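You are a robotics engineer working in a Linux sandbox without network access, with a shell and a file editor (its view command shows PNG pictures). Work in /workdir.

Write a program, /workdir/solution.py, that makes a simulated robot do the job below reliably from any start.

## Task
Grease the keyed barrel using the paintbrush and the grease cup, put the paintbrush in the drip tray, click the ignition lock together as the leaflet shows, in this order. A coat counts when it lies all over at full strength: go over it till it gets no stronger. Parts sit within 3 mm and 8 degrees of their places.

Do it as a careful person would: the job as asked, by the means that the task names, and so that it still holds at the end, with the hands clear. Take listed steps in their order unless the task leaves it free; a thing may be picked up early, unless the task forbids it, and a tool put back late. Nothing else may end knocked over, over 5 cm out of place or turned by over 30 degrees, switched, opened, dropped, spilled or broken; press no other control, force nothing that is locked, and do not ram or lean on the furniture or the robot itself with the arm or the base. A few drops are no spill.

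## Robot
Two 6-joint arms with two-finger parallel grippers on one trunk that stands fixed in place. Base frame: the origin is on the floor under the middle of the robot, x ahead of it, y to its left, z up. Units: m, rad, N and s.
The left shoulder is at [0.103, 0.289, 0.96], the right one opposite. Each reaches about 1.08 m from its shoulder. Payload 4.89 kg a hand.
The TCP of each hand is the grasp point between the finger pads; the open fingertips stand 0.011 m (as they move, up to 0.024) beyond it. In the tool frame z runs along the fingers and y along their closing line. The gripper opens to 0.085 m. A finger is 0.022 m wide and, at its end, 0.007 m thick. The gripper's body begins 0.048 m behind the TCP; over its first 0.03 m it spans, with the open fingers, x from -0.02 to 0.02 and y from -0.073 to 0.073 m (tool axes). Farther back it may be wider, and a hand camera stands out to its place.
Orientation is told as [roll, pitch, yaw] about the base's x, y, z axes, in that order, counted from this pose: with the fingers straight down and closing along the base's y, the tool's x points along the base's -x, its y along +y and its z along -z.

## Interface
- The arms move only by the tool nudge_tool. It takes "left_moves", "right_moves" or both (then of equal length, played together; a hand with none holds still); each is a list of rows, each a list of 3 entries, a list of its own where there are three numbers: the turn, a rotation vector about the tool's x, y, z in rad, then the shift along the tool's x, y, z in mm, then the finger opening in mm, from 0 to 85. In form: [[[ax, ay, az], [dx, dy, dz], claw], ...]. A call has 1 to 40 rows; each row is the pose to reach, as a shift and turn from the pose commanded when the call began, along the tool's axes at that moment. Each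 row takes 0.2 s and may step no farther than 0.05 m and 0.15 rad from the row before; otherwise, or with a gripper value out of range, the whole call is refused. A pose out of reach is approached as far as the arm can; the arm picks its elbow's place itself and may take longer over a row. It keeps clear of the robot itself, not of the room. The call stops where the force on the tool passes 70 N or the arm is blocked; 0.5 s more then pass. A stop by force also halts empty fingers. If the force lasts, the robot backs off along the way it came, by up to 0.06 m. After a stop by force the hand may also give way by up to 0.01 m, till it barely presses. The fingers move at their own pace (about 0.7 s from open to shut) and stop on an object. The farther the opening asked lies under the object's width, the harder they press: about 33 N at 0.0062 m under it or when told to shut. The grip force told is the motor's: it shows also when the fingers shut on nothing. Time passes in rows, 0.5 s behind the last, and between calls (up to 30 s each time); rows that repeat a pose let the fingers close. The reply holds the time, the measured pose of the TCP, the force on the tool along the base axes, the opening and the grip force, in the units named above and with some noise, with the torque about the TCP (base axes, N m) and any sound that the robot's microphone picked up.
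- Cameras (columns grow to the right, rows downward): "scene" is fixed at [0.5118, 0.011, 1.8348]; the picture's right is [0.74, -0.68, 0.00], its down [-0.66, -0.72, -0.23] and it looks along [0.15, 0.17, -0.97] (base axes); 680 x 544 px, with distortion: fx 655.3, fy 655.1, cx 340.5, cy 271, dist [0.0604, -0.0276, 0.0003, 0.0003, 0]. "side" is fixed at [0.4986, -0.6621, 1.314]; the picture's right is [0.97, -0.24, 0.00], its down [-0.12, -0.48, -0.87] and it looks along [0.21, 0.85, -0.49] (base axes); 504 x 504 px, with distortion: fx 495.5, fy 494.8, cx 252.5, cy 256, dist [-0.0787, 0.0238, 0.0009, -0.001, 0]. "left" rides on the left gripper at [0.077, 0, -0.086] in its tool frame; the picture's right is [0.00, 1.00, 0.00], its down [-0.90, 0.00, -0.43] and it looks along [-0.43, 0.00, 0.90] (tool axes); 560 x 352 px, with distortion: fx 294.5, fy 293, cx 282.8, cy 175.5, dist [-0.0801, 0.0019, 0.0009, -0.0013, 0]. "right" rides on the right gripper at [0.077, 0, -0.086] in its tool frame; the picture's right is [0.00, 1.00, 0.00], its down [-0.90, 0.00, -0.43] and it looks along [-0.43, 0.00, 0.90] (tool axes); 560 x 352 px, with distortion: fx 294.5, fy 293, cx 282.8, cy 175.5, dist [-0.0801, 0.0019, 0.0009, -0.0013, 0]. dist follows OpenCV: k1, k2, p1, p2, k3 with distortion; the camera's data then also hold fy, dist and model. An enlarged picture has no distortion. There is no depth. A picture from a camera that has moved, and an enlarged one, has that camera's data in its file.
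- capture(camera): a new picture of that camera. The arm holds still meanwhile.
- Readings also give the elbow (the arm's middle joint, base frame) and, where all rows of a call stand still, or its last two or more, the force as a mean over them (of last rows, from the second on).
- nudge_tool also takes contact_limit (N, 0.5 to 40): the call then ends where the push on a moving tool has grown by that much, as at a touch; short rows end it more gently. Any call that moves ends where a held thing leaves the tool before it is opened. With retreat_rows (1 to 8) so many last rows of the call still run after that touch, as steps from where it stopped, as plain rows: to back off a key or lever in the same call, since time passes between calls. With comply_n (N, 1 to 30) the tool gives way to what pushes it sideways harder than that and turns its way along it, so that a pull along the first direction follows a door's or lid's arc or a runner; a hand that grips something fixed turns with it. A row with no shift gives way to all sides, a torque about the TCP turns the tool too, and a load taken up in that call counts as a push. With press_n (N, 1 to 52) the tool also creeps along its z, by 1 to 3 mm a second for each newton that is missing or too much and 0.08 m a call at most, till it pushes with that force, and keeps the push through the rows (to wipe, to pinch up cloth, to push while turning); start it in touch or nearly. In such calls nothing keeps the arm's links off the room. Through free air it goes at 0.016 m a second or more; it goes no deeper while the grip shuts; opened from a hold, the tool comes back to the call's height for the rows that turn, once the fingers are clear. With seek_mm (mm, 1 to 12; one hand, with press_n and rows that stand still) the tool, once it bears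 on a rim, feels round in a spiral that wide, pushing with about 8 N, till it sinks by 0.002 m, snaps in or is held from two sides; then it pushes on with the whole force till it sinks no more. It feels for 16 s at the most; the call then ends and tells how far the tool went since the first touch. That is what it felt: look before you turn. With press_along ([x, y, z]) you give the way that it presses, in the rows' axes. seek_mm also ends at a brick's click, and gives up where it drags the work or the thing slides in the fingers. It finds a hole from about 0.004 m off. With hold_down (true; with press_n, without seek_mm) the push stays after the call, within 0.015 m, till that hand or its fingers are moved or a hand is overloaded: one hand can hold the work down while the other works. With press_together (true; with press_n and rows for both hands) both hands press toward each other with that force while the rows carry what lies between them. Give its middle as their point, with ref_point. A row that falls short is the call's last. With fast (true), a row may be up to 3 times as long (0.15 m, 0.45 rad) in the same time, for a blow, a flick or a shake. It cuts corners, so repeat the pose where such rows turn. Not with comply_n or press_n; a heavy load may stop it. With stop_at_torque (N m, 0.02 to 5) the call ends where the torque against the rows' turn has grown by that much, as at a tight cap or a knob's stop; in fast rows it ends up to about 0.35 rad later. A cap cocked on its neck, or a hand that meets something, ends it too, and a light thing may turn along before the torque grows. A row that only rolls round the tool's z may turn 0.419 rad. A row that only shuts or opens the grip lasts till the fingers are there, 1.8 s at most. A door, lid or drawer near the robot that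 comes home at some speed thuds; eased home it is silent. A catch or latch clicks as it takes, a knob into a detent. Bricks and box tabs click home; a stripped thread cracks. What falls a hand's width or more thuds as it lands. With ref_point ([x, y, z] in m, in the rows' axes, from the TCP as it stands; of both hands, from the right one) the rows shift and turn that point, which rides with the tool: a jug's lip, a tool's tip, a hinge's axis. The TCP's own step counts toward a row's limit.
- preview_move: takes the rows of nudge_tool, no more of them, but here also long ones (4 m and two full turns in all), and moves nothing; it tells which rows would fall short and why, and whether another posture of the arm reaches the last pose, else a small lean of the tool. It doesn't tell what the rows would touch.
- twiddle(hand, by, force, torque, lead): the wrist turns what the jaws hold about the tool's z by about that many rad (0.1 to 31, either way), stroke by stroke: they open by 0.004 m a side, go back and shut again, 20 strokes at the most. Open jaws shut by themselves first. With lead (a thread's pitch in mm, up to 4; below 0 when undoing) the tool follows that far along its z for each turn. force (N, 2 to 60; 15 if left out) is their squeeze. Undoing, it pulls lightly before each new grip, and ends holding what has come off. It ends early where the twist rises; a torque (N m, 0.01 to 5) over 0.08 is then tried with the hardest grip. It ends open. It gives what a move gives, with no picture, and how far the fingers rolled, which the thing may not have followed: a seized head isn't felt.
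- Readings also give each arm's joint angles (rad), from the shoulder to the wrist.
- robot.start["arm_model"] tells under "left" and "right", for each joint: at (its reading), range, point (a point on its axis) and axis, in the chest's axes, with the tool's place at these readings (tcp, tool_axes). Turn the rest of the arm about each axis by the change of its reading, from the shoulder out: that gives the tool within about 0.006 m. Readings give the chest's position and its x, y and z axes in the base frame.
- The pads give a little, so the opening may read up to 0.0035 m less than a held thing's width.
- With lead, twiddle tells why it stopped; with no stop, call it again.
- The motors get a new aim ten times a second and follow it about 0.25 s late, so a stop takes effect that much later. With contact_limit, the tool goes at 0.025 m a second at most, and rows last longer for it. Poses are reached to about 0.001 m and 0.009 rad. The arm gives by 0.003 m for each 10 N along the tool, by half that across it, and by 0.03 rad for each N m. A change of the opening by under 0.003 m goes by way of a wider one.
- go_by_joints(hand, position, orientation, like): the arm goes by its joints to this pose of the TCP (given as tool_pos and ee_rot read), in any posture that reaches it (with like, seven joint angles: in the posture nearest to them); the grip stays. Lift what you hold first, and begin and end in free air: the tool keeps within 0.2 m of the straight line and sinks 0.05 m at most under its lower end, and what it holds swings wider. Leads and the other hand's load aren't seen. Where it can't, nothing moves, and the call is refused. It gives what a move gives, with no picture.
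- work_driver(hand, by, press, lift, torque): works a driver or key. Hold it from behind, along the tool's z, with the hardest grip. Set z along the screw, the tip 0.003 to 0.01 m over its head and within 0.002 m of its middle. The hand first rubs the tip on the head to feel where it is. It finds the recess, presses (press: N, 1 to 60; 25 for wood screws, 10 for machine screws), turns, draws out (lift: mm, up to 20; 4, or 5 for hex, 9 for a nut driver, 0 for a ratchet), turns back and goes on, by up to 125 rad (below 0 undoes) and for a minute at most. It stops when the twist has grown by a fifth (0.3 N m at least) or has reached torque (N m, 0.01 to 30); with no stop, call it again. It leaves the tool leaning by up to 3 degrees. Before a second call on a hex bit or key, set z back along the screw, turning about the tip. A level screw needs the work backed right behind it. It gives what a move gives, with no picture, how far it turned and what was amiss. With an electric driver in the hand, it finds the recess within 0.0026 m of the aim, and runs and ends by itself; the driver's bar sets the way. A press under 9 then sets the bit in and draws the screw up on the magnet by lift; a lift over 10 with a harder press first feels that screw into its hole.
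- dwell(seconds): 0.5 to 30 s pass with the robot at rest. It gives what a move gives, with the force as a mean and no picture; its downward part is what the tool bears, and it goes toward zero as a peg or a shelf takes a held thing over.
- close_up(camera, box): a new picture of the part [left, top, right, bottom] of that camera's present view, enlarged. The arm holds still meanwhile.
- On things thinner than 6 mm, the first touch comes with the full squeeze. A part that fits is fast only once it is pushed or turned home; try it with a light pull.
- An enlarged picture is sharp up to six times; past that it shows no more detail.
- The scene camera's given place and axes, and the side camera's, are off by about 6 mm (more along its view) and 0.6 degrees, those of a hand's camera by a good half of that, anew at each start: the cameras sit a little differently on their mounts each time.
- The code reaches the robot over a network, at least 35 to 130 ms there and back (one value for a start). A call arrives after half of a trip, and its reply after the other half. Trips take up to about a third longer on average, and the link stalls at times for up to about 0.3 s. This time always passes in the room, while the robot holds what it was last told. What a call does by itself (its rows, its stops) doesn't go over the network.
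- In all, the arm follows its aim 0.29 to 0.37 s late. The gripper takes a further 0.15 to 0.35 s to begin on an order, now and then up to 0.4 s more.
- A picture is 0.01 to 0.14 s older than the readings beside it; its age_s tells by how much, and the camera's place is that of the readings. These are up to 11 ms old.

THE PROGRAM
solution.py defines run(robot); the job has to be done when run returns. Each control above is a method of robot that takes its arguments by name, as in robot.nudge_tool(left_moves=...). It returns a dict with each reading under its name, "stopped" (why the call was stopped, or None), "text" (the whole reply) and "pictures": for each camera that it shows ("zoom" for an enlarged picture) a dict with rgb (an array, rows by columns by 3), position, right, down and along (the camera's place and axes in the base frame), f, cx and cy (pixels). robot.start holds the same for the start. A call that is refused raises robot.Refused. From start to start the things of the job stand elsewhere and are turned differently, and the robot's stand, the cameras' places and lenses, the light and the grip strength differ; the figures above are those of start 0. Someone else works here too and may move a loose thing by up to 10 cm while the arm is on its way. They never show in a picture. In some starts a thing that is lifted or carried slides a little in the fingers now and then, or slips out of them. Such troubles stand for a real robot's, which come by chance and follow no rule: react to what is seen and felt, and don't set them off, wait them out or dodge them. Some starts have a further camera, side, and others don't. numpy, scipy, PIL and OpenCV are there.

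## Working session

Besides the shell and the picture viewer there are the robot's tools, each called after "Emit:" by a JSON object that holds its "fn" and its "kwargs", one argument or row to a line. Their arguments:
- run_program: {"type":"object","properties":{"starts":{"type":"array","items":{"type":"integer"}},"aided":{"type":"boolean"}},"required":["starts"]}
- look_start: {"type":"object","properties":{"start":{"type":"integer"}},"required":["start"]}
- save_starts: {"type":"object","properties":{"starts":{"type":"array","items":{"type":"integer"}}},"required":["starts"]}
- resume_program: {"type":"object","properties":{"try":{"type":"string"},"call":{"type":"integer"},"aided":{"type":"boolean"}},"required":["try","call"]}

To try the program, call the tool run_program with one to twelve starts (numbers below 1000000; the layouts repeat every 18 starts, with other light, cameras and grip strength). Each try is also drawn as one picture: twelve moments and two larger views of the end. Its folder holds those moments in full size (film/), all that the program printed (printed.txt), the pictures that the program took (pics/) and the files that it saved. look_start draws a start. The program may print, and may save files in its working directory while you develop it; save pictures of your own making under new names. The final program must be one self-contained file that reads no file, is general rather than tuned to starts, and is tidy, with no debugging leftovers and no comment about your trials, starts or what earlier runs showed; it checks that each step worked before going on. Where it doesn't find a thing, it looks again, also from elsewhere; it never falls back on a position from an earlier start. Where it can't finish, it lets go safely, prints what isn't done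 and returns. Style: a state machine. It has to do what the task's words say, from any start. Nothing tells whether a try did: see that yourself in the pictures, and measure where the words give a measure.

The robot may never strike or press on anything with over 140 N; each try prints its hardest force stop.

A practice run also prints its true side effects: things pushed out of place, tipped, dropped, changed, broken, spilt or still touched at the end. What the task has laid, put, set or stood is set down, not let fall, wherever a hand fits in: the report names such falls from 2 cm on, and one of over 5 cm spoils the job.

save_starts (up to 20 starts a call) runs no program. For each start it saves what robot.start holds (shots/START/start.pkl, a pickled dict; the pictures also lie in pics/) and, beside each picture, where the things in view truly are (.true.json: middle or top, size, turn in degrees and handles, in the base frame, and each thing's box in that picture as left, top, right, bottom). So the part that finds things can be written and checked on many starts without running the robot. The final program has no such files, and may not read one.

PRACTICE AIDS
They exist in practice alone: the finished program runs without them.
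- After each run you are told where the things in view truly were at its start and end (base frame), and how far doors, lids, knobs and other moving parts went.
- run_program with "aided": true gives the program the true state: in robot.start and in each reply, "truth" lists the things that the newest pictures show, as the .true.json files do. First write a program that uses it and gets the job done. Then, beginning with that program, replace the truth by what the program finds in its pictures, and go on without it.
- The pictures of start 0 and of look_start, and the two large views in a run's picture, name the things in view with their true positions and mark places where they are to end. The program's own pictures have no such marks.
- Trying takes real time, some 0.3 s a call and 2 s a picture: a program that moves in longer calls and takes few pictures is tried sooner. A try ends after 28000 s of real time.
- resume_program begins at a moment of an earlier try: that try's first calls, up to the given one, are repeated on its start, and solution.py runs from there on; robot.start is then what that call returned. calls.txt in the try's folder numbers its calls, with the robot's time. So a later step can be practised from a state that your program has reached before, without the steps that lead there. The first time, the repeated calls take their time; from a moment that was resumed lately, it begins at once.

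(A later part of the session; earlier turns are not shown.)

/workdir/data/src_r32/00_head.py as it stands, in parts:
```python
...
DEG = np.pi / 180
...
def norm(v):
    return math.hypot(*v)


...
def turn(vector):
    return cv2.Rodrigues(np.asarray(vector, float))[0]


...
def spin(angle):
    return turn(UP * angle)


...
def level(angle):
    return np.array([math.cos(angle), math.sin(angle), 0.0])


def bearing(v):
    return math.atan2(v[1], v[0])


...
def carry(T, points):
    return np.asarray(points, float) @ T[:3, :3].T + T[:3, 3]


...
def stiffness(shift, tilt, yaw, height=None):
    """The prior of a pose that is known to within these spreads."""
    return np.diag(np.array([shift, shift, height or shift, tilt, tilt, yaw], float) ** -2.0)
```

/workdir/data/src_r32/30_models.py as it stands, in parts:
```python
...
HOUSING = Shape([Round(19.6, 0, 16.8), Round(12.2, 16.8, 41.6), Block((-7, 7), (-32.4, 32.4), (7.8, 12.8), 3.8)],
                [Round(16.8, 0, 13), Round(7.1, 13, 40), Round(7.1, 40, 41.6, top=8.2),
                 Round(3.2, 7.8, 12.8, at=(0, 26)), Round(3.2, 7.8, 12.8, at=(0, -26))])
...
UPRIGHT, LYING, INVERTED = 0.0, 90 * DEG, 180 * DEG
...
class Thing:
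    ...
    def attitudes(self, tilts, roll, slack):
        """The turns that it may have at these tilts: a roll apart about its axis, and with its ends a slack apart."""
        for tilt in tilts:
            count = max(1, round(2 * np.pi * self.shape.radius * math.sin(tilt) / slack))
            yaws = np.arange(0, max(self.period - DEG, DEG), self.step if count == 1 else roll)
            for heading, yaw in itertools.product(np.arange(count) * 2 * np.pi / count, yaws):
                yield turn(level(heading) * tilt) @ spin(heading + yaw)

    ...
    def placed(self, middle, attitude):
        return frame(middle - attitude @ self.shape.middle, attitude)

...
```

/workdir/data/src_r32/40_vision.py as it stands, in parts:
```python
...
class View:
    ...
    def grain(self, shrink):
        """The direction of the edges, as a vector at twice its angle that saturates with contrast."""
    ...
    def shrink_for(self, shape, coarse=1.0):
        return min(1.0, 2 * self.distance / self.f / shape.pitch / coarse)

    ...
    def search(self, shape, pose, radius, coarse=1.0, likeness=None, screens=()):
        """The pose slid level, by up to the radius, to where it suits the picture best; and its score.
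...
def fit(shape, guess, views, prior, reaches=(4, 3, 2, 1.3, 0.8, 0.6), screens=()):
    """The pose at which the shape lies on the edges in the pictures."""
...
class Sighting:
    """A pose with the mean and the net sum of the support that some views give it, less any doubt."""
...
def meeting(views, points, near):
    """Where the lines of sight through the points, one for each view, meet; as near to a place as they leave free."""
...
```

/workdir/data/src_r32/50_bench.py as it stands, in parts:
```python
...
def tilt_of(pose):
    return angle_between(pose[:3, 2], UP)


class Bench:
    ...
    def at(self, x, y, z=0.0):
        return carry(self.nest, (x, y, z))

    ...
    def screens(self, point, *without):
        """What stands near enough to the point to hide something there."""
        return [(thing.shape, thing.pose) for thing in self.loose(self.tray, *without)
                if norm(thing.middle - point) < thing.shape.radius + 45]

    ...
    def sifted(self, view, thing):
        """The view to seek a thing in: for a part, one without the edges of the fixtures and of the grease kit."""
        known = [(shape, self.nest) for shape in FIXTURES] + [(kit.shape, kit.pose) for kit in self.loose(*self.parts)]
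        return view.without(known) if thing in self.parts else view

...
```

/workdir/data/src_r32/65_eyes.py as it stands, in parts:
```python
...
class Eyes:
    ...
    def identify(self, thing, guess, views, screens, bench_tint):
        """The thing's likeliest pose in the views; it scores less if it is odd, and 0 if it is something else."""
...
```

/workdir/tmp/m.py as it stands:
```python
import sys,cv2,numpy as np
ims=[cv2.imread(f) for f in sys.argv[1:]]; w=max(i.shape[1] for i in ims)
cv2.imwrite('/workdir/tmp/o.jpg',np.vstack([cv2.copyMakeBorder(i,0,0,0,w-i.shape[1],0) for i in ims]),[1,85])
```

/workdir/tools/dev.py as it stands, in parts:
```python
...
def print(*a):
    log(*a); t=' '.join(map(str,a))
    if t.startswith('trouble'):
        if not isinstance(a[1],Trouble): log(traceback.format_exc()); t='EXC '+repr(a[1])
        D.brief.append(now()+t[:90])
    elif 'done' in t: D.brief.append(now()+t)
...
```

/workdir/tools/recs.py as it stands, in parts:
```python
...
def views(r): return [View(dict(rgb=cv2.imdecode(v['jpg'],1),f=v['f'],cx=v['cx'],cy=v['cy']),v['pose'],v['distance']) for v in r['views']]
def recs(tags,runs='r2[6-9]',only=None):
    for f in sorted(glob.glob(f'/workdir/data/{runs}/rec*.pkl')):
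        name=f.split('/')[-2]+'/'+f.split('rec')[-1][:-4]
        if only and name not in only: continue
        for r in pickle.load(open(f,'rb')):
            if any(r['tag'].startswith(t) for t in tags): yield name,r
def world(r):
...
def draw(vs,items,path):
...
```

```bash
cd /workdir; sed -n '/ 8[2-9][0-9].[0-9] #/,$p' data/r32/log82.txt | cut -c1-160 | head -120
```

```text
 822.8 #350    refine detent ring [ 0.   0.6 34.1] t1 y-31 s0.86 d[-0.1  0.3  0.1][-0.9  0.3  0. ] 
 822.8 #350    823 s  SURVEY
 834.8 #358    scores [0.67, 0.68, 0.63, 0.47, 0.57, 0.39]
 834.8 #358    835 s  FIT_PART
 834.8 #358    grip ignition housing left c0.7 w24.4 a25 z28 lean25 goal [ 0.  0. 29.] t0 y-180
 845.9 #360    refine ignition housing [136.8 154.3   0.6] t1 y103 s0.60 d[-0.4  0.8  0.1][ 0.2  0.  -0.1] 
 854.5 #366    gripped w=23.7 f=24
 860.0 #368      ~ ['stopped in row 16 (left hand): the held thing left the tool; the commanded pose is now the measured one']
 860.0 #368  trouble: the ignition housing slipped out of the left hand
 860.0 #368    860 s  RECOVER
 861.4 #369     eased [ 19.3  23.4 108.8] F[-0.8  0.4  1.1]
 862.7 #370     eased [-465.8 -593.4  279.3] F[-0.1  0.3  0.1]
 862.7 #370    863 s  SURVEY
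 889.4 #383    inspect paintbrush [123.4  13.    5.4] t91 y3 s0.67 raw0.67 guess[ 126.2 -116.8   12. ] 
 909.6 #390    inspect ignition housing [0.9 0.6 1.7] t2 y-83 s0.33 raw0.43 guess[23.6 25.6 19.6] 
 943.4 #394    inspect ignition housing [3.4 2.2 1.7] t4 y-88 s0.31 raw0.44 guess[23.6 25.6 19.6] 
 982.6 #398    inspect ignition housing [133.9 -22.2  39.7] t127 y172 s0.41 raw0.40 guess[117.4  -1.9  33.8] 
1007.0 #402    inspect ignition housing [51.7 18.3 32.2] t55 y105 s0.20 raw0.22 guess[83.  25.3 44.7] 
1032.5 #406    inspect ignition housing [135.8 -16.3  41.9] t127 y-150 s0.32 raw0.37 guess[89.9 -0.3 43.8] 
1061.5 #410    inspect ignition housing [134.4 -21.7  39.2] t127 y14 s0.41 raw0.40 guess[101.1 -31.4  36.7] 
1106.0 #416    inspect ignition housing [134.6 -22.6  37.7] t125 y156 s0.42 raw0.42 guess[115.7 -19.4  27.5] 
1166.0 #424    inspect ignition housing [-66.4 212.7  25.2] t69 y117 s0.00 raw0.17 guess[-73.5 178.2  24. ] 
1194.4 #428    inspect ignition housing [-72.  130.2  70.5] t88 y-89 s0.00 raw0.17 guess[-36.3 126.8  41.2] 
1237.1 #434    inspect ignition housing [103.1 -16.8  38. ] t108 y-23 s0.18 raw0.18 guess[137.9 -18.7  30. ] 
1237.1 #434    scores [0.66, 0.58, 0.18, 0.57, 0.39]
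1237.1 #434   1237 s  TAKE_BRUSH
1237.1 #434  trouble: the paintbrush cannot be taken where it lies
1237.1 #434   1237 s  RECOVER
1261.7 #435     eased [ 96.4  -9.  119.2] F[-0.4  0.2 -1.1]
1263.0 #436     eased [ -99.1 -185.5  258.3] F[-0.1  0.6 -0.1]
1263.0 #436   1263 s  SURVEY
1292.5 #450    inspect paintbrush [123.9  13.3   4.1] t90 y3 s0.67 raw0.67 guess[ 126.2 -116.8   11.9] 
1292.5 #450    scores [0.66, 0.6, 0.33, 0.57, 0.39]
1292.5 #450   1292 s  FIT_PART
1292.5 #450    grip ignition housing right c1.9 w24.4 a85 z29 lean42 goal [-125.2   99.8   19.6] t90 y-90
1312.3 #452    refine ignition housing [133.5 -21.7  37.7] t125 y157 s0.49 d[-1.1  0.9 -0. ][-0.2 -0.2  1.5] 
1316.3 #454      ~ ['stopped in row 10 (right hand): the force on the tool changed by as much as was asked; the commanded pose now ']
1316.3 #454     feel right touched [ 98.3 -10.9  48.2] F[-0.2  0.8  0.7] left [  1.1   2.4 -12.9]
1316.3 #454     let go right w=32.8
1319.5 #457  trouble: the right hand did not get hold of the ignition housing
1319.5 #457   1320 s  RECOVER
1320.9 #458     eased [-467.6  526.3  281.5] F[ 0.2 -0.2  0.2]
1322.2 #459     eased [ 95.3 -19.1  90.3] F[-1.   0.  -0.1]
1322.2 #459   1322 s  SURVEY
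1346.6 #470    inspect ignition housing [137.3 -16.2  39.5] t127 y-147 s0.26 raw0.41 guess[118.7 -13.5  25.7] 
1377.1 #474    inspect ignition housing [137.2 -14.5  40.9] t127 y-153 s0.21 raw0.40 guess[118.7 -13.5  25.7] 
1412.5 #478    inspect ignition housing [135.5 -21.2  40.8] t129 y175 s0.43 raw0.44 guess[94.1  6.  35.2] 
1436.4 #482    inspect ignition housing [135.9 -20.7  39.7] t128 y176 s0.46 raw0.46 guess[106. -28.  33.] 
1459.0 #486    inspect ignition housing [89.1 50.6 23.9] t92 y5 s0.12 raw0.24 guess[82.9 25.3 44.8] 
1494.1 #492    inspect ignition housing [136.2 -15.2  42.1] t128 y-129 s0.36 raw0.36 guess[136.4  -7.8  41.7] 
1540.0 #500    inspect ignition housing [-43.5 173.1  39.9] t121 y73 s0.00 raw0.15 guess[-74.  174.   24.1] 
1565.7 #504    inspect ignition housing [-71.5 128.2  72.4] t91 y-87 s0.00 raw0.18 guess[-36.7 126.6  41.3] 
1604.2 #510    inspect ignition housing [107.4 -14.   35. ] t106 y-39 s0.19 raw0.19 guess[143.  -20.6  29.9] 
1604.2 #510    scores [0.66, 0.6, 0.48, 0.57, 0.4]
1604.2 #510   1604 s  FIT_PART
1604.2 #510    grip ignition housing left c1.2 w24.4 a85 z29 lean43 goal [-125.2   99.8   19.6] t90 y-90
1638.3 #512    refine ignition housing [133.9 -20.5  39.6] t128 y175 s0.45 d[-2.   0.3 -0.1][ 0.2 -0.5 -0.3] 
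1642.2 #514      ~ ['stopped in row 9 (left hand): the force on the tool changed by as much as was asked; the commanded pose now li']
1642.2 #514     feel left touched [103.   -6.6  49.9] F[-0.2  0.1 -0.4] left [ -0.6   0.8 -16. ]
1642.2 #514     let go left w=32.4
1645.6 #517  trouble: the left hand did not get hold of the ignition housing
1645.6 #517   1646 s  RECOVER
1647.0 #518     eased [102.   -7.8  91.7] F[ 0.  -0.7 -0.9]
1648.4 #519     eased [-101.6 -185.4  259.2] F[-0.3  0.3 -0.5]
1648.4 #519   1648 s  SURVEY
1674.6 #531    inspect ignition housing [137.6 -21.3  40.8] t128 y169 s0.41 raw0.53 guess[119.3 -13.3  26.7] 
1702.9 #535    inspect ignition housing [137.8 -21.4  40.4] t128 y163 s0.30 raw0.50 guess[119.3 -13.3  26.7] 
1740.8 #539    inspect ignition housing [116.7 -17.7  30. ] t105 y-8 s0.31 raw0.30 guess[82.9 25.3 45. ] 
1768.0 #543    inspect ignition housing [138.3 -22.   40.2] t128 y162 s0.39 raw0.44 guess[97.   5.2 35.9] 
1793.8 #547    inspect ignition housing [137.8 -21.2  40.9] t129 y164 s0.33 raw0.46 guess[108.4 -26.9  35.4] 
1817.3 #551    inspect ignition housing [137.9 -21.5  40.4] t128 y-13 s0.51 raw0.51 guess[102.4 -10.2  19.8] 
1842.7 #555    inspect ignition housing [110.8  -8.7  42.4] t119 y-6 s0.25 raw0.25 guess[102.   34.   32.9] 
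1903.8 #564    inspect ignition housing [119.5  -6.8  32.3] t119 y-34 s0.19 raw0.19 guess[127.7 -35.5  29. ] 
1969.9 #577    inspect ignition housing [137.1 -21.2  39.7] t126 y-12 s0.40 raw0.47 guess[139.3 -22.   33. ] 
1969.9 #577    scores [0.66, 0.59, 0.45, 0.57, 0.39]
1969.9 #577   1970 s  FIT_PART
1969.9 #577    grip ignition housing left c1.4 w24.4 a95 z37 lean33 goal [-125.2   99.8   19.6] t90 y90
2003.7 #579    refine ignition housing [137.  -20.7  40.3] t128 y-13 s0.45 d[-0.9  0.8 -0. ][-0.2 -0.2  0.2] 
2010.6 #583    gripped w=23.2 f=23
2015.5 #585  trouble: the ignition housing slipped out of the left hand
2015.5 #585   2016 s  RECOVER
2018.1 #587     eased [-158.4   99.4   62.6] F[-0.1  0.5  2.8]
2019.5 #588     eased [-466.7 -593.9  280.3] F[0.8 0.  0.4]
2019.5 #588   2020 s  SURVEY
2041.1 #601    inspect ignition housing [-147.8  114.    24. ] t96 y-27 s0.22 raw0.26 guess[-144.2   98.1   19.6] 
2071.3 #605    inspect ignition housing [-146.9  113.6   24.4] t96 y-28 s0.24 raw0.27 guess[-144.2   98.1   19.6] 
2110.1 #609    inspect ignition housing [-153.1   96.7   23.3] t92 y-14 s0.25 raw0.25 guess[-151.3  114.2   32.7] 
2135.2 #613    inspect ignition housing [-145.9  114.3   24.2] t108 y-42 s0.26 raw0.26 guess[-159.5   90.7   33.8] 
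2161.6 #617    inspect ignition housing [81.2 49.1 21.9] t88 y21 s0.01 raw0.22 guess[91.  27.1 41. ] 
2187.7 #621    inspect ignition housing [105.6  19.9  47.5] t129 y-61 s0.32 raw0.39 guess[71.8  3.7 24.7] 
2229.8 #629    inspect ignition housing [143.5  22.4  56.2] t172 y-164 s0.00 raw0.08 guess[164.3  45.1  34.4] 
2307.6 #639    inspect ignition housing [-146.2  113.8   26.7] t97 y-31 s0.25 raw0.25 guess[-162.2  107.5   19.5] 
2307.6 #639  trouble: the ignition housing is not to be found
2307.6 #639   2308 s  RECOVER
2330.2 #640     eased [-174.   104.2  119.9] F[ 0.2 -1.1 -0.3]
2331.6 #641     eased [-100.1 -185.6  259.8] F[-0.2 -0.2  0.7]
2331.6 #641   2332 s  SURVEY
2362.5 #659    inspect ignition housing [-149.3  105.7   21.1] t76 y-15 s0.27 raw0.27 guess[-144.2   98.1   19.6] 
2393.0 #663    inspect ignition housing [-149.1  105.6   20.4] t74 y-13 s0.26 raw0.26 guess[-144.2   98.1   19.6] 
2428.7 #667    inspect ignition housing [-159.1  104.1   31. ] t119 y-26 s0.19 raw0.20 guess[-151.3  114.2   32.6] 
2452.6 #671    inspect ignition housing [88.7 50.4 21. ] t91 y11 s0.25 raw0.26 guess[83.  25.3 44.8] 
2476.9 #675    inspect ignition housing [-146.6  113.5   25.8] t100 y-33 s0.27 raw0.27 guess[-159.6   90.7   33.8] 
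2500.2 #679    inspect ignition housing [89.9 52.6 23.3] t92 y5 s0.07 raw0.25 guess[102.2  34.1  32.8] 
2551.7 #687    inspect ignition housing [113.   30.1  37.6] t129 y120 s0.27 raw0.34 guess[72.9 35.2 39.2] 
2603.9 #695    inspect ignition housing [-166.9   95.4   35.1] t103 y-23 s0.25 raw0.25 guess[-162.   108.6   20.4] 
2603.9 #695  trouble: the ignition housing is not to be found
2603.9 #695   2604 s  RECOVER
2626.0 #696     eased [-173.9  104.9  120.6] F[ 0.3 -0.2 -0.2]
2627.3 #697     eased [-101.6 -186.5  260.6] F[-0.4 -0.3 -0.7]
2627.3 #697   2627 s  SURVEY
2659.9 #717    inspect ignition housing [-146.8  113.7   23.8] t96 y-28 s0.22 raw0.26 guess[-144.2   98.1   19.6] 
2693.3 #721    inspect ignition housing [-153.    99.4   22.2] t78 y-26 s0.24 raw0.24 guess[-144.2   98.1   19.6] 
2732.1 #725    inspect ignition housing [-159.7  104.    33.1] t118 y139 s0.21 raw0.21 guess[-151.3  114.2   32.8] 
2763.4 #729    inspect ignition housing [ 49.4 -11.   26.6] t81 y108 s0.00 raw0.22 guess[81.2 25.  44.7] 
2797.7 #733    inspect ignition housing [-171.5  104.5   35.9] t141 y-110 s0.00 raw0.16 guess[-159.5   90.7   33.8] 
2829.8 #737    inspect ignition housing [90.6 50.8 19.8] t87 y8 s-0.07 raw0.23 guess[102.1  34.   32.8] 
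2880.7 #743    inspect ignition housing [-148.   131.9   10.1] t23 y-48 s0.00 raw0.17 guess[-141.4   84.7   33.5] 
2959.1 #753    inspect ignition housing [-166.2   94.5   32.8] t103 y-23 s0.26 raw0.26 guess[-162.1  107.4   19.7] 
2959.1 #753  trouble: the ignition housing is not to be found
2959.1 #753   2959 s  RECOVER
```

```bash
cd /workdir; python tmp/m.py runs/032_start82/v0601_ins_sing.jpg runs/032_start82/v0551_ins_sing.jpg runs/032_start82/v0659_ins_sing.jpg
```

```text
(no output)
```

View /workdir/tmp/o.jpg

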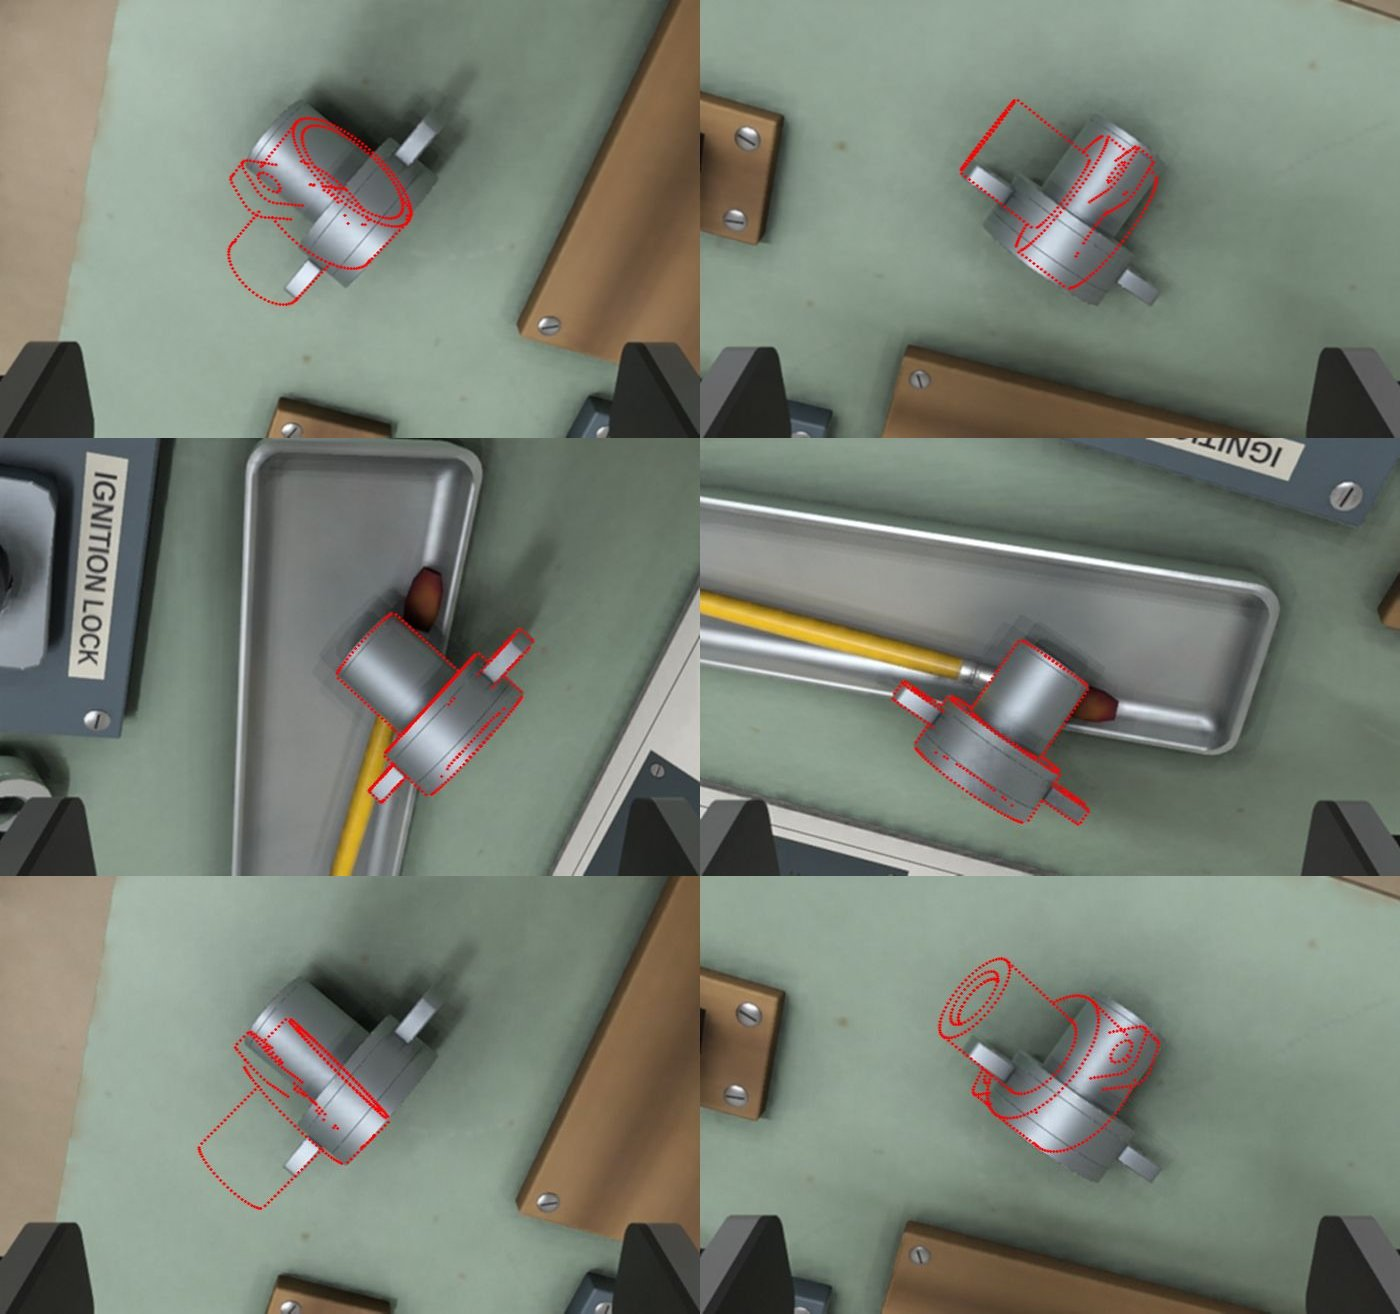

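```bash
cd /workdir; export OMP_NUM_THREADS=1; cat src/20_shapes.py; cat > tmp/t82.py <<'E'
exec(open("/workdir/tools/recs.py").read())
for name,r in recs(['ins_sing'],'r32',['r32/82']):
    if r['n']!=601: continue
    b,E,th=world(r); vs=views(r); sv=[b.sifted(v,th) for v in vs]; true=b.at(-149,107,19)
    t0=time.time()
    L=[]
    for a in th.attitudes((LYING,100*DEG,110*DEG),45*DEG,4.5):
        g=th.placed(true,a); res=[v.search(HOUSING,g,12,1.5) for v in vs]; rs=[v.search(HOUSING,g,12,1.5) for v in sv]
        L.append((sum(x[1] for x in res),[round(x[1],2) for x in res+rs],g,meeting(vs,[carry(p,HOUSING.middle) for p,_ in res],true)))
    L.sort(key=lambda e:-e[0]); print(time.time()-t0)
    for s,x,g,m in L[:12]:
        p=fit(HOUSING,th.placed(m,g[:3,:3]),vs,stiffness(4,.25,.25,4))
        print(x,f't{tilt_of(g)/DEG:.0f} h{bearing(g[:3,2])/DEG:.0f} lug{g[2,1]:.2f}',m-true,f'-> t{tilt_of(p)/DEG:.0f} h{bearing(p[:3,2])/DEG:.0f} {Sighting(HOUSING,p,vs,()).score:.2f} {Sighting(HOUSING,p,sv,()).score:.2f}')
    best=max((fit(HOUSING,th.placed(m,g[:3,:3]),vs,stiffness(4,.25,.25,4)) for s,x,g,m in L[:12]),key=lambda p:Sighting(HOUSING,p,vs,()).score)
    a=draw(vs,[(HOUSING,best,())],None)
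    for v in sv: v.rgb=v.rgb*(0.4+0.6*v.counted[...,None])
    c=draw(sv,[],None)
    g=[cv2.resize(np.uint8(np.clip(255*np.linalg.norm(v.grain(v.shrink_for(HOUSING)),axis=2),0,255)),(700,438)) for v in vs]
    cv2.imwrite('tmp/o.jpg',np.vstack([a,c,cv2.cvtColor(np.hstack(g),cv2.COLOR_GRAY2BGR)]))
E
python tmp/t82.py
```

```text
# ---------------------------------------------------------------- shapes

def line_samples(a, b, pitch):
    """Points and tangents along a straight edge."""
    a, b = np.asarray(a, float), np.asarray(b, float)
    count = int(round(norm(b - a) / pitch))
    return np.hstack([a + np.outer(np.arange(count) + 0.5, b - a) / max(count, 1), np.tile(unit(b - a), (count, 1))])


def arc_samples(centre, radius, first, sweep, pitch):
    """Points and tangents along a level arc."""
    count = int(round(radius * sweep / pitch))
    angles = first + sweep * (np.arange(count) + 0.5) / max(count, 1)
    c, s = np.cos(angles), np.sin(angles)
    return np.c_[centre + radius * np.c_[c, s, 0 * c], -s, c, 0 * c]


@dataclass
class Round:
    """An upright cylinder, or a cone if it has another radius at its top."""
    radius: float
    low: float
    high: float
    top: float = None
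    at: tuple = (0.0, 0.0)

    def radius_at(self, z):
        if self.top is None:
            return self.radius
        return self.radius + (self.top - self.radius) * np.clip((z - self.low) / (self.high - self.low), 0, 1)

    def bounds(self):
        r = max(self.radius, self.top or 0)
        return [self.at[0] - r, self.at[1] - r, self.low], [self.at[0] + r, self.at[1] + r, self.high]

    def distance(self, p):
        across = np.sqrt((p[0] - self.at[0]) ** 2 + (p[1] - self.at[1]) ** 2) - self.radius_at(p[2])
        return np.maximum(across, np.maximum(self.low - p[2], p[2] - self.high))

    def edges(self, pitch):
        return np.vstack([arc_samples([*self.at, z], self.radius_at(z), 0, 2 * np.pi, pitch)
                          for z in {self.low, self.high}])

    def flanks(self, eye, pitch):
        """The two lines at which the wall turns away from the eye."""
        foot = np.array([*self.at, 0.0])
        half = np.arccos(self.radius / max(self.radius, norm((eye - foot)[:2])))
        ways = [level(bearing(eye - foot) + sign * half) for sign in (1, -1)]
        ends = [[foot + self.radius_at(z) * way + z * UP for z in (self.low, self.high)] for way in ways]
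        return np.vstack([line_samples(a, b, pitch) for a, b in ends])


class Block:
    """A box between pairs of x, y and z; its corners are rounded about the given axis."""

    def __init__(self, x, y, z, rounded=0.5, axis=2):
        self.limits, self.rounded = np.transpose([x, y, z]).astype(float), rounded
        self.order = np.roll([0, 1, 2], 2 - axis)
        self.back = np.r_[np.argsort(self.order), np.argsort(self.order) + 3]
        (x0, y0, self.low), (x1, y1, self.high) = self.limits[:, self.order] + np.outer([1, -1], [rounded, rounded, 0])
        self.corners = np.array([(x1, y1, 0), (x0, y1, 0), (x0, y0, 0), (x1, y0, 0)])

    def bounds(self):
        return self.limits

    def distance(self, p):
        low, high = self.limits.tolist()
        a, b, c = (np.maximum(low[k] - p[k], p[k] - high[k]) for k in self.order)
        corner = np.sqrt(np.maximum(a + self.rounded, 0) ** 2 + np.maximum(b + self.rounded, 0) ** 2)
        return np.maximum(np.where(corner > 0, corner - self.rounded, np.maximum(a, b)), c)

    def edges(self, pitch):
        samples = []
        for z, k in itertools.product({self.low, self.high}, range(4)):
            out, corner = self.rounded * level(k * np.pi / 2), self.corners[k] + z * UP
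            samples += [line_samples(self.corners[k - 1] + z * UP + out, corner + out, pitch),
                        arc_samples(corner, self.rounded, k * np.pi / 2, np.pi / 2, pitch)]
        return np.vstack(samples)[:, self.back]

    def flanks(self, eye, pitch):
        """The two corners at which the wall turns away from the eye."""
        sight, samples = bearing(eye[self.order] - self.corners.mean(axis=0)), []
        for side in (sight + np.pi / 2, sight - np.pi / 2):
            foot = self.corners[int(side // (np.pi / 2)) % 4] + self.rounded * level(side)
            samples.append(line_samples(foot + self.low * UP, foot + self.high * UP, pitch))
        return np.vstack(samples)[:, self.back]


class Shape:
    """A body made of solids less hollows, with marks drawn on it."""
    SIGHT = np.geomspace(1.0, 70.0, 22)[:, None, None]

    def __init__(self, solids, hollows=(), marks=(), pitch=1.3):
        self.solids, self.hollows, self.marks, self.pitch = solids, hollows, marks, pitch
        samples = np.vstack([piece.edges(pitch) for piece in (*solids, *hollows)])
        self.samples = np.vstack([samples[self.on_corner(samples)]] + [m.edges(pitch) for m in marks])
        corners = np.vstack([piece.bounds() for piece in solids])
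        self.low, self.high = corners.min(axis=0), corners.max(axis=0)
        self.middle, self.radius = (self.low + self.high) / 2, norm(self.high - self.low) / 2

    @cached_property
    def body(self):
        """Points spread through the inside."""
        axes = (np.arange(a + 0.4, b, 1.5 * self.pitch) for a, b in zip(self.low, self.high))
        grid = np.stack(np.meshgrid(*axes), axis=-1).reshape(-1, 3)
        return grid[self.distance(grid) < 0]

    @cached_property
    def skin(self):
        """Points on the edges and along the walls."""
        walls = [piece.flanks(1e4 * level(angle), 4 * self.pitch)
                 for piece in self.solids for angle in np.arange(4) * np.pi / 4]
        return np.vstack([self.samples] + walls)[:, :3]

    def distance(self, points):
        """About how far the points lie outside the body."""
        p = np.ascontiguousarray(np.moveaxis(points, -1, 0), np.float32)
        outside = reduce(np.minimum, (piece.distance(p) for piece in self.solids))
        return reduce(np.maximum, (-piece.distance(p) for piece in self.hollows), outside)

    def on_corner(self, samples):
        first = unit(np.cross(samples[:, 3:], np.where(abs(samples[:, 5:]) > 0.5, level(0), UP)))
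        second = np.cross(samples[:, 3:], first)
        angles = (np.arange(16) + 0.5)[:, None, None] * np.pi / 8
        around = samples[:, :3] + 0.3 * (np.cos(angles) * first + np.sin(angles) * second)
        return ~np.isin(np.sum(self.distance(around) < 0, axis=0), (0, 8, 16))

    def hides(self, points, eye, flare=0.0):
        """Whether the lines of sight, which flare by this angle, run into the body."""
        return (self.distance(points + self.SIGHT * unit(eye - points)) - flare * self.SIGHT[..., 0]).min(axis=0) < -0.2

    def outline(self, eye):
        """Points and tangents of the edges that show from this place in the body's frame."""
        samples = np.vstack([self.samples] + [piece.flanks(eye, self.pitch) for piece in self.solids])
        sight = unit(eye - samples[:, :3])
        broadside = np.abs(np.sum(sight * samples[:, 3:], axis=1)) < 0.95
        samples = samples[broadside & ~self.hides(samples[:, :3], eye)]
        return samples[:, :3], samples[:, 3:]


21.914183139801025
[0.4, 0.26, 0.4, 0.26] t110 h163 lug0.66 [  2.8   0.5 -13.9] -> t109 h161 0.39 0.39
[0.48, 0.17, 0.48, 0.17] t110 h68 lug-0.66 [-3.2  7.4  9.3] -> t109 h66 0.21 0.21
[0.25, 0.38, 0.25, 0.38] t100 h-108 lug0.70 [ -4.6 -13.    0.7] -> t98 h-111 0.24 0.24
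[0.25, 0.37, 0.25, 0.37] t100 h-96 lug0.70 [  4.6 -10.  -26.4] -> t95 h-98 0.22 0.22
[0.24, 0.38, 0.24, 0.38] t100 h-114 lug0.70 [ -5.8 -12.6   3.8] -> t99 h-111 0.24 0.24
[0.24, 0.38, 0.24, 0.38] t100 h-102 lug0.70 [  3.7 -10.  -28. ] -> t95 h-99 0.24 0.24
[0.19, 0.42, 0.19, 0.42] t110 h-96 lug0.66 [  6.9 -10.5 -41.1] -> t106 h-99 0.23 0.23
[0.21, 0.4, 0.21, 0.4] t110 h-115 lug0.66 [  4.6  -6.2 -30.3] -> t113 h-117 0.20 0.20
[0.19, 0.41, 0.19, 0.41] t110 h-103 lug0.66 [  6.2 -10.2 -41.1] -> t107 h-101 0.24 0.24
[0.19, 0.41, 0.19, 0.41] t110 h-109 lug0.66 [  5.8  -7.2 -31.7] -> t108 h-110 0.19 0.19
[0.31, 0.28, 0.31, 0.28] t100 h63 lug0.70 [-12.6   6.   11.4] -> t102 h64 0.19 0.19
[0.32, 0.27, 0.32, 0.27] t100 h69 lug-0.70 [-1.8  6.5  4.2] -> t100 h68 0.22 0.22
```

View /workdir/tmp/o.jpg

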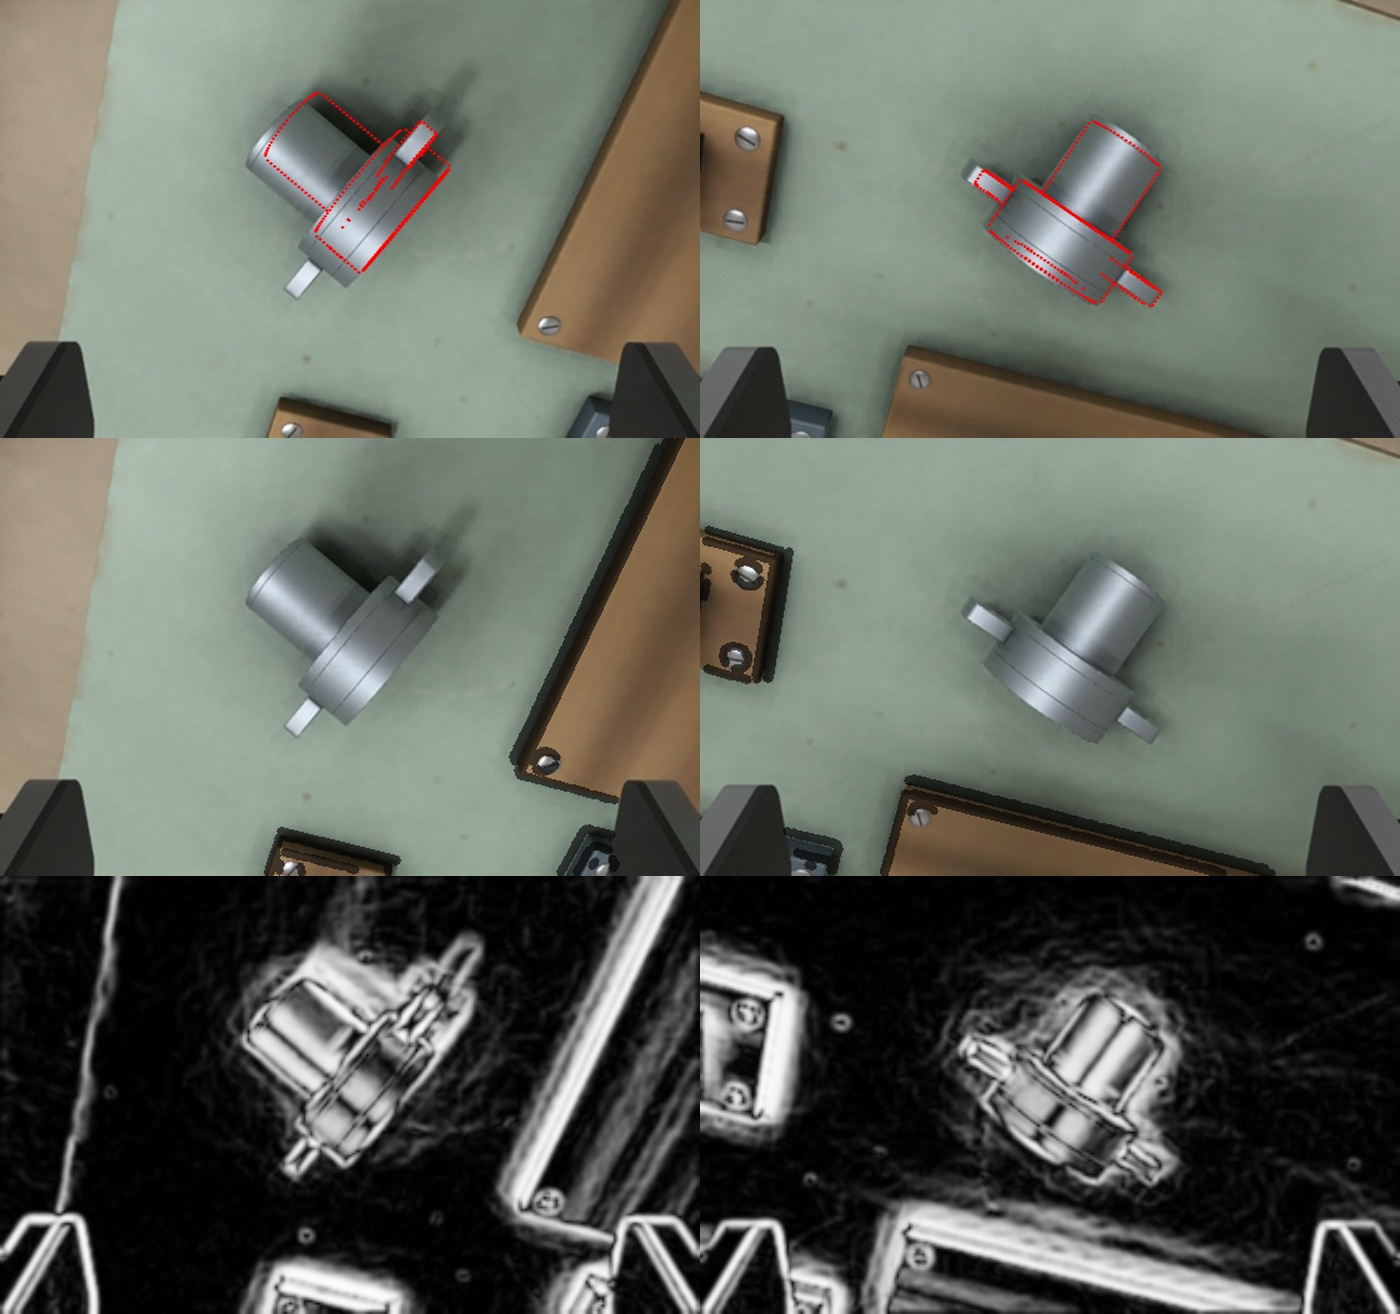

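```bash
cd /workdir; export OMP_NUM_THREADS=1; cat > tmp/mkhard.py <<'E'
exec(open("/workdir/tools/recs.py").read())
G={'r30/12':[((260,266),260,None)],'r30/17':[((207,237,455),207,None)],'r30/4':[((296,330),296,None),((496,),496,None)],
   'r32/82':[((398,406,470,531,535),551,'own'),((601,609,659,671),601,'hand')]}
R={}
for name,r in recs(['ins_sing'],'r3[02]',list(G)): R[name,r['n']]=r
out=[]
for name,gs in G.items():
    for ns,ref,how in gs:
        r=R[name,ref]; b,E,th=world(r); vs=views(r); th.pose=None
        if how=='own': p=r['pose']
        elif how=='hand':
            c=[fit(HOUSING,th.placed(b.at(-149,107,18),turn(level((h+90)*DEG)*106*DEG)@spin((h+roll)*DEG)),vs,stiffness(4,.25,.25,4)) for h in (155,163,171) for roll in (-20,0,20)]
            p=max(c,key=lambda p:Sighting(HOUSING,p,vs,()).score)
        else: p=E.identify(th,r['guess'],vs,b.screens(carry(r['guess'],HOUSING.middle),th),np.array([4.6,-0.16,-0.1])).pose
        for n in ns:
            q=R[name,n]; v=views(q); pp=fit(HOUSING,p,v,stiffness(3,.1,.1,3))
            if norm(carry(pp,HOUSING.middle)-carry(q['guess'],HOUSING.middle))>45: continue
            out.append(dict(name=name,r=q,true=pp)); print(name,n,f'{tilt_of(pp)/DEG:.0f} lug {pp[2,1]:.2f}',carry(pp,HOUSING.middle)-b.nest[:3,3],carry(pp,HOUSING.middle)-carry(q['guess'],HOUSING.middle),f'{Sighting(HOUSING,pp,v,()).score:.2f}',flush=True)
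pickle.dump(out,open('data/hard.pkl','wb'))
ims=[cv2.resize(draw(views(c['r']),[(HOUSING,c['true'],())],None),None,fx=.6,fy=.6,interpolation=cv2.INTER_AREA) for c in out]
ims+= [ims[0]*0]*(len(ims)%2)
cv2.imwrite('tmp/o.jpg',np.vstack([np.hstack(ims[i:i+2]) for i in range(0,len(ims),2)]))
E
python tmp/mkhard.py
```

```text
r30/12 260 90 lug -0.26 [ 82.6 118.9  21. ] [-15.5  -1.7 -11.3] 0.39
r30/12 266 90 lug -0.26 [ 82.8 118.8  20.7] [-3.7  1.8  3.1] 0.37
r30/17 207 118 lug -0.00 [59.7 -0.9 20.8] [ 1.  10.8 -9.6] 0.47
r30/17 237 119 lug 0.00 [59.9 -0.9 20.5] [20.1 29.8 -8.8] 0.51
r30/17 455 120 lug 0.00 [59.8 -1.8 21.1] [ 18.5 -18.8 -21.1] 0.43
r30/4 296 117 lug 0.22 [111.6  38.3  25. ] [-1.  11.  -9.6] 0.42
r30/4 330 117 lug 0.22 [111.4  38.2  24.9] [-1.1 10.6 -9.4] 0.42
r30/4 496 128 lug 0.77 [96.3 46.2 26.9] [-0.4  6.9 -5.9] 0.49
r32/82 398 131 lug -0.13 [120.9 -14.6  27.2] [  3.5 -12.7  -6.6] 0.37
r32/82 406 131 lug -0.14 [121.2 -14.5  27.1] [ 31.4 -14.2 -16.7] 0.35
r32/82 470 132 lug -0.12 [122.2 -14.4  26.9] [ 3.5 -0.9  1.2] 0.34
r32/82 531 128 lug -0.10 [122.6 -14.8  28. ] [ 3.3 -1.5  1.3] 0.54
r32/82 535 128 lug -0.10 [122.8 -14.8  27.6] [ 3.5 -1.5  0.9] 0.49
r32/82 601 106 lug 0.12 [-151.5  106.4   18.6] [-7.3  8.2 -1.1] 0.44
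r32/82 609 107 lug 0.13 [-151.5  106.5   19.1] [ -0.2  -7.7 -13.6] 0.44
r32/82 659 106 lug 0.10 [-151.7  106.5   18.9] [-7.5  8.4 -0.7] 0.44
```

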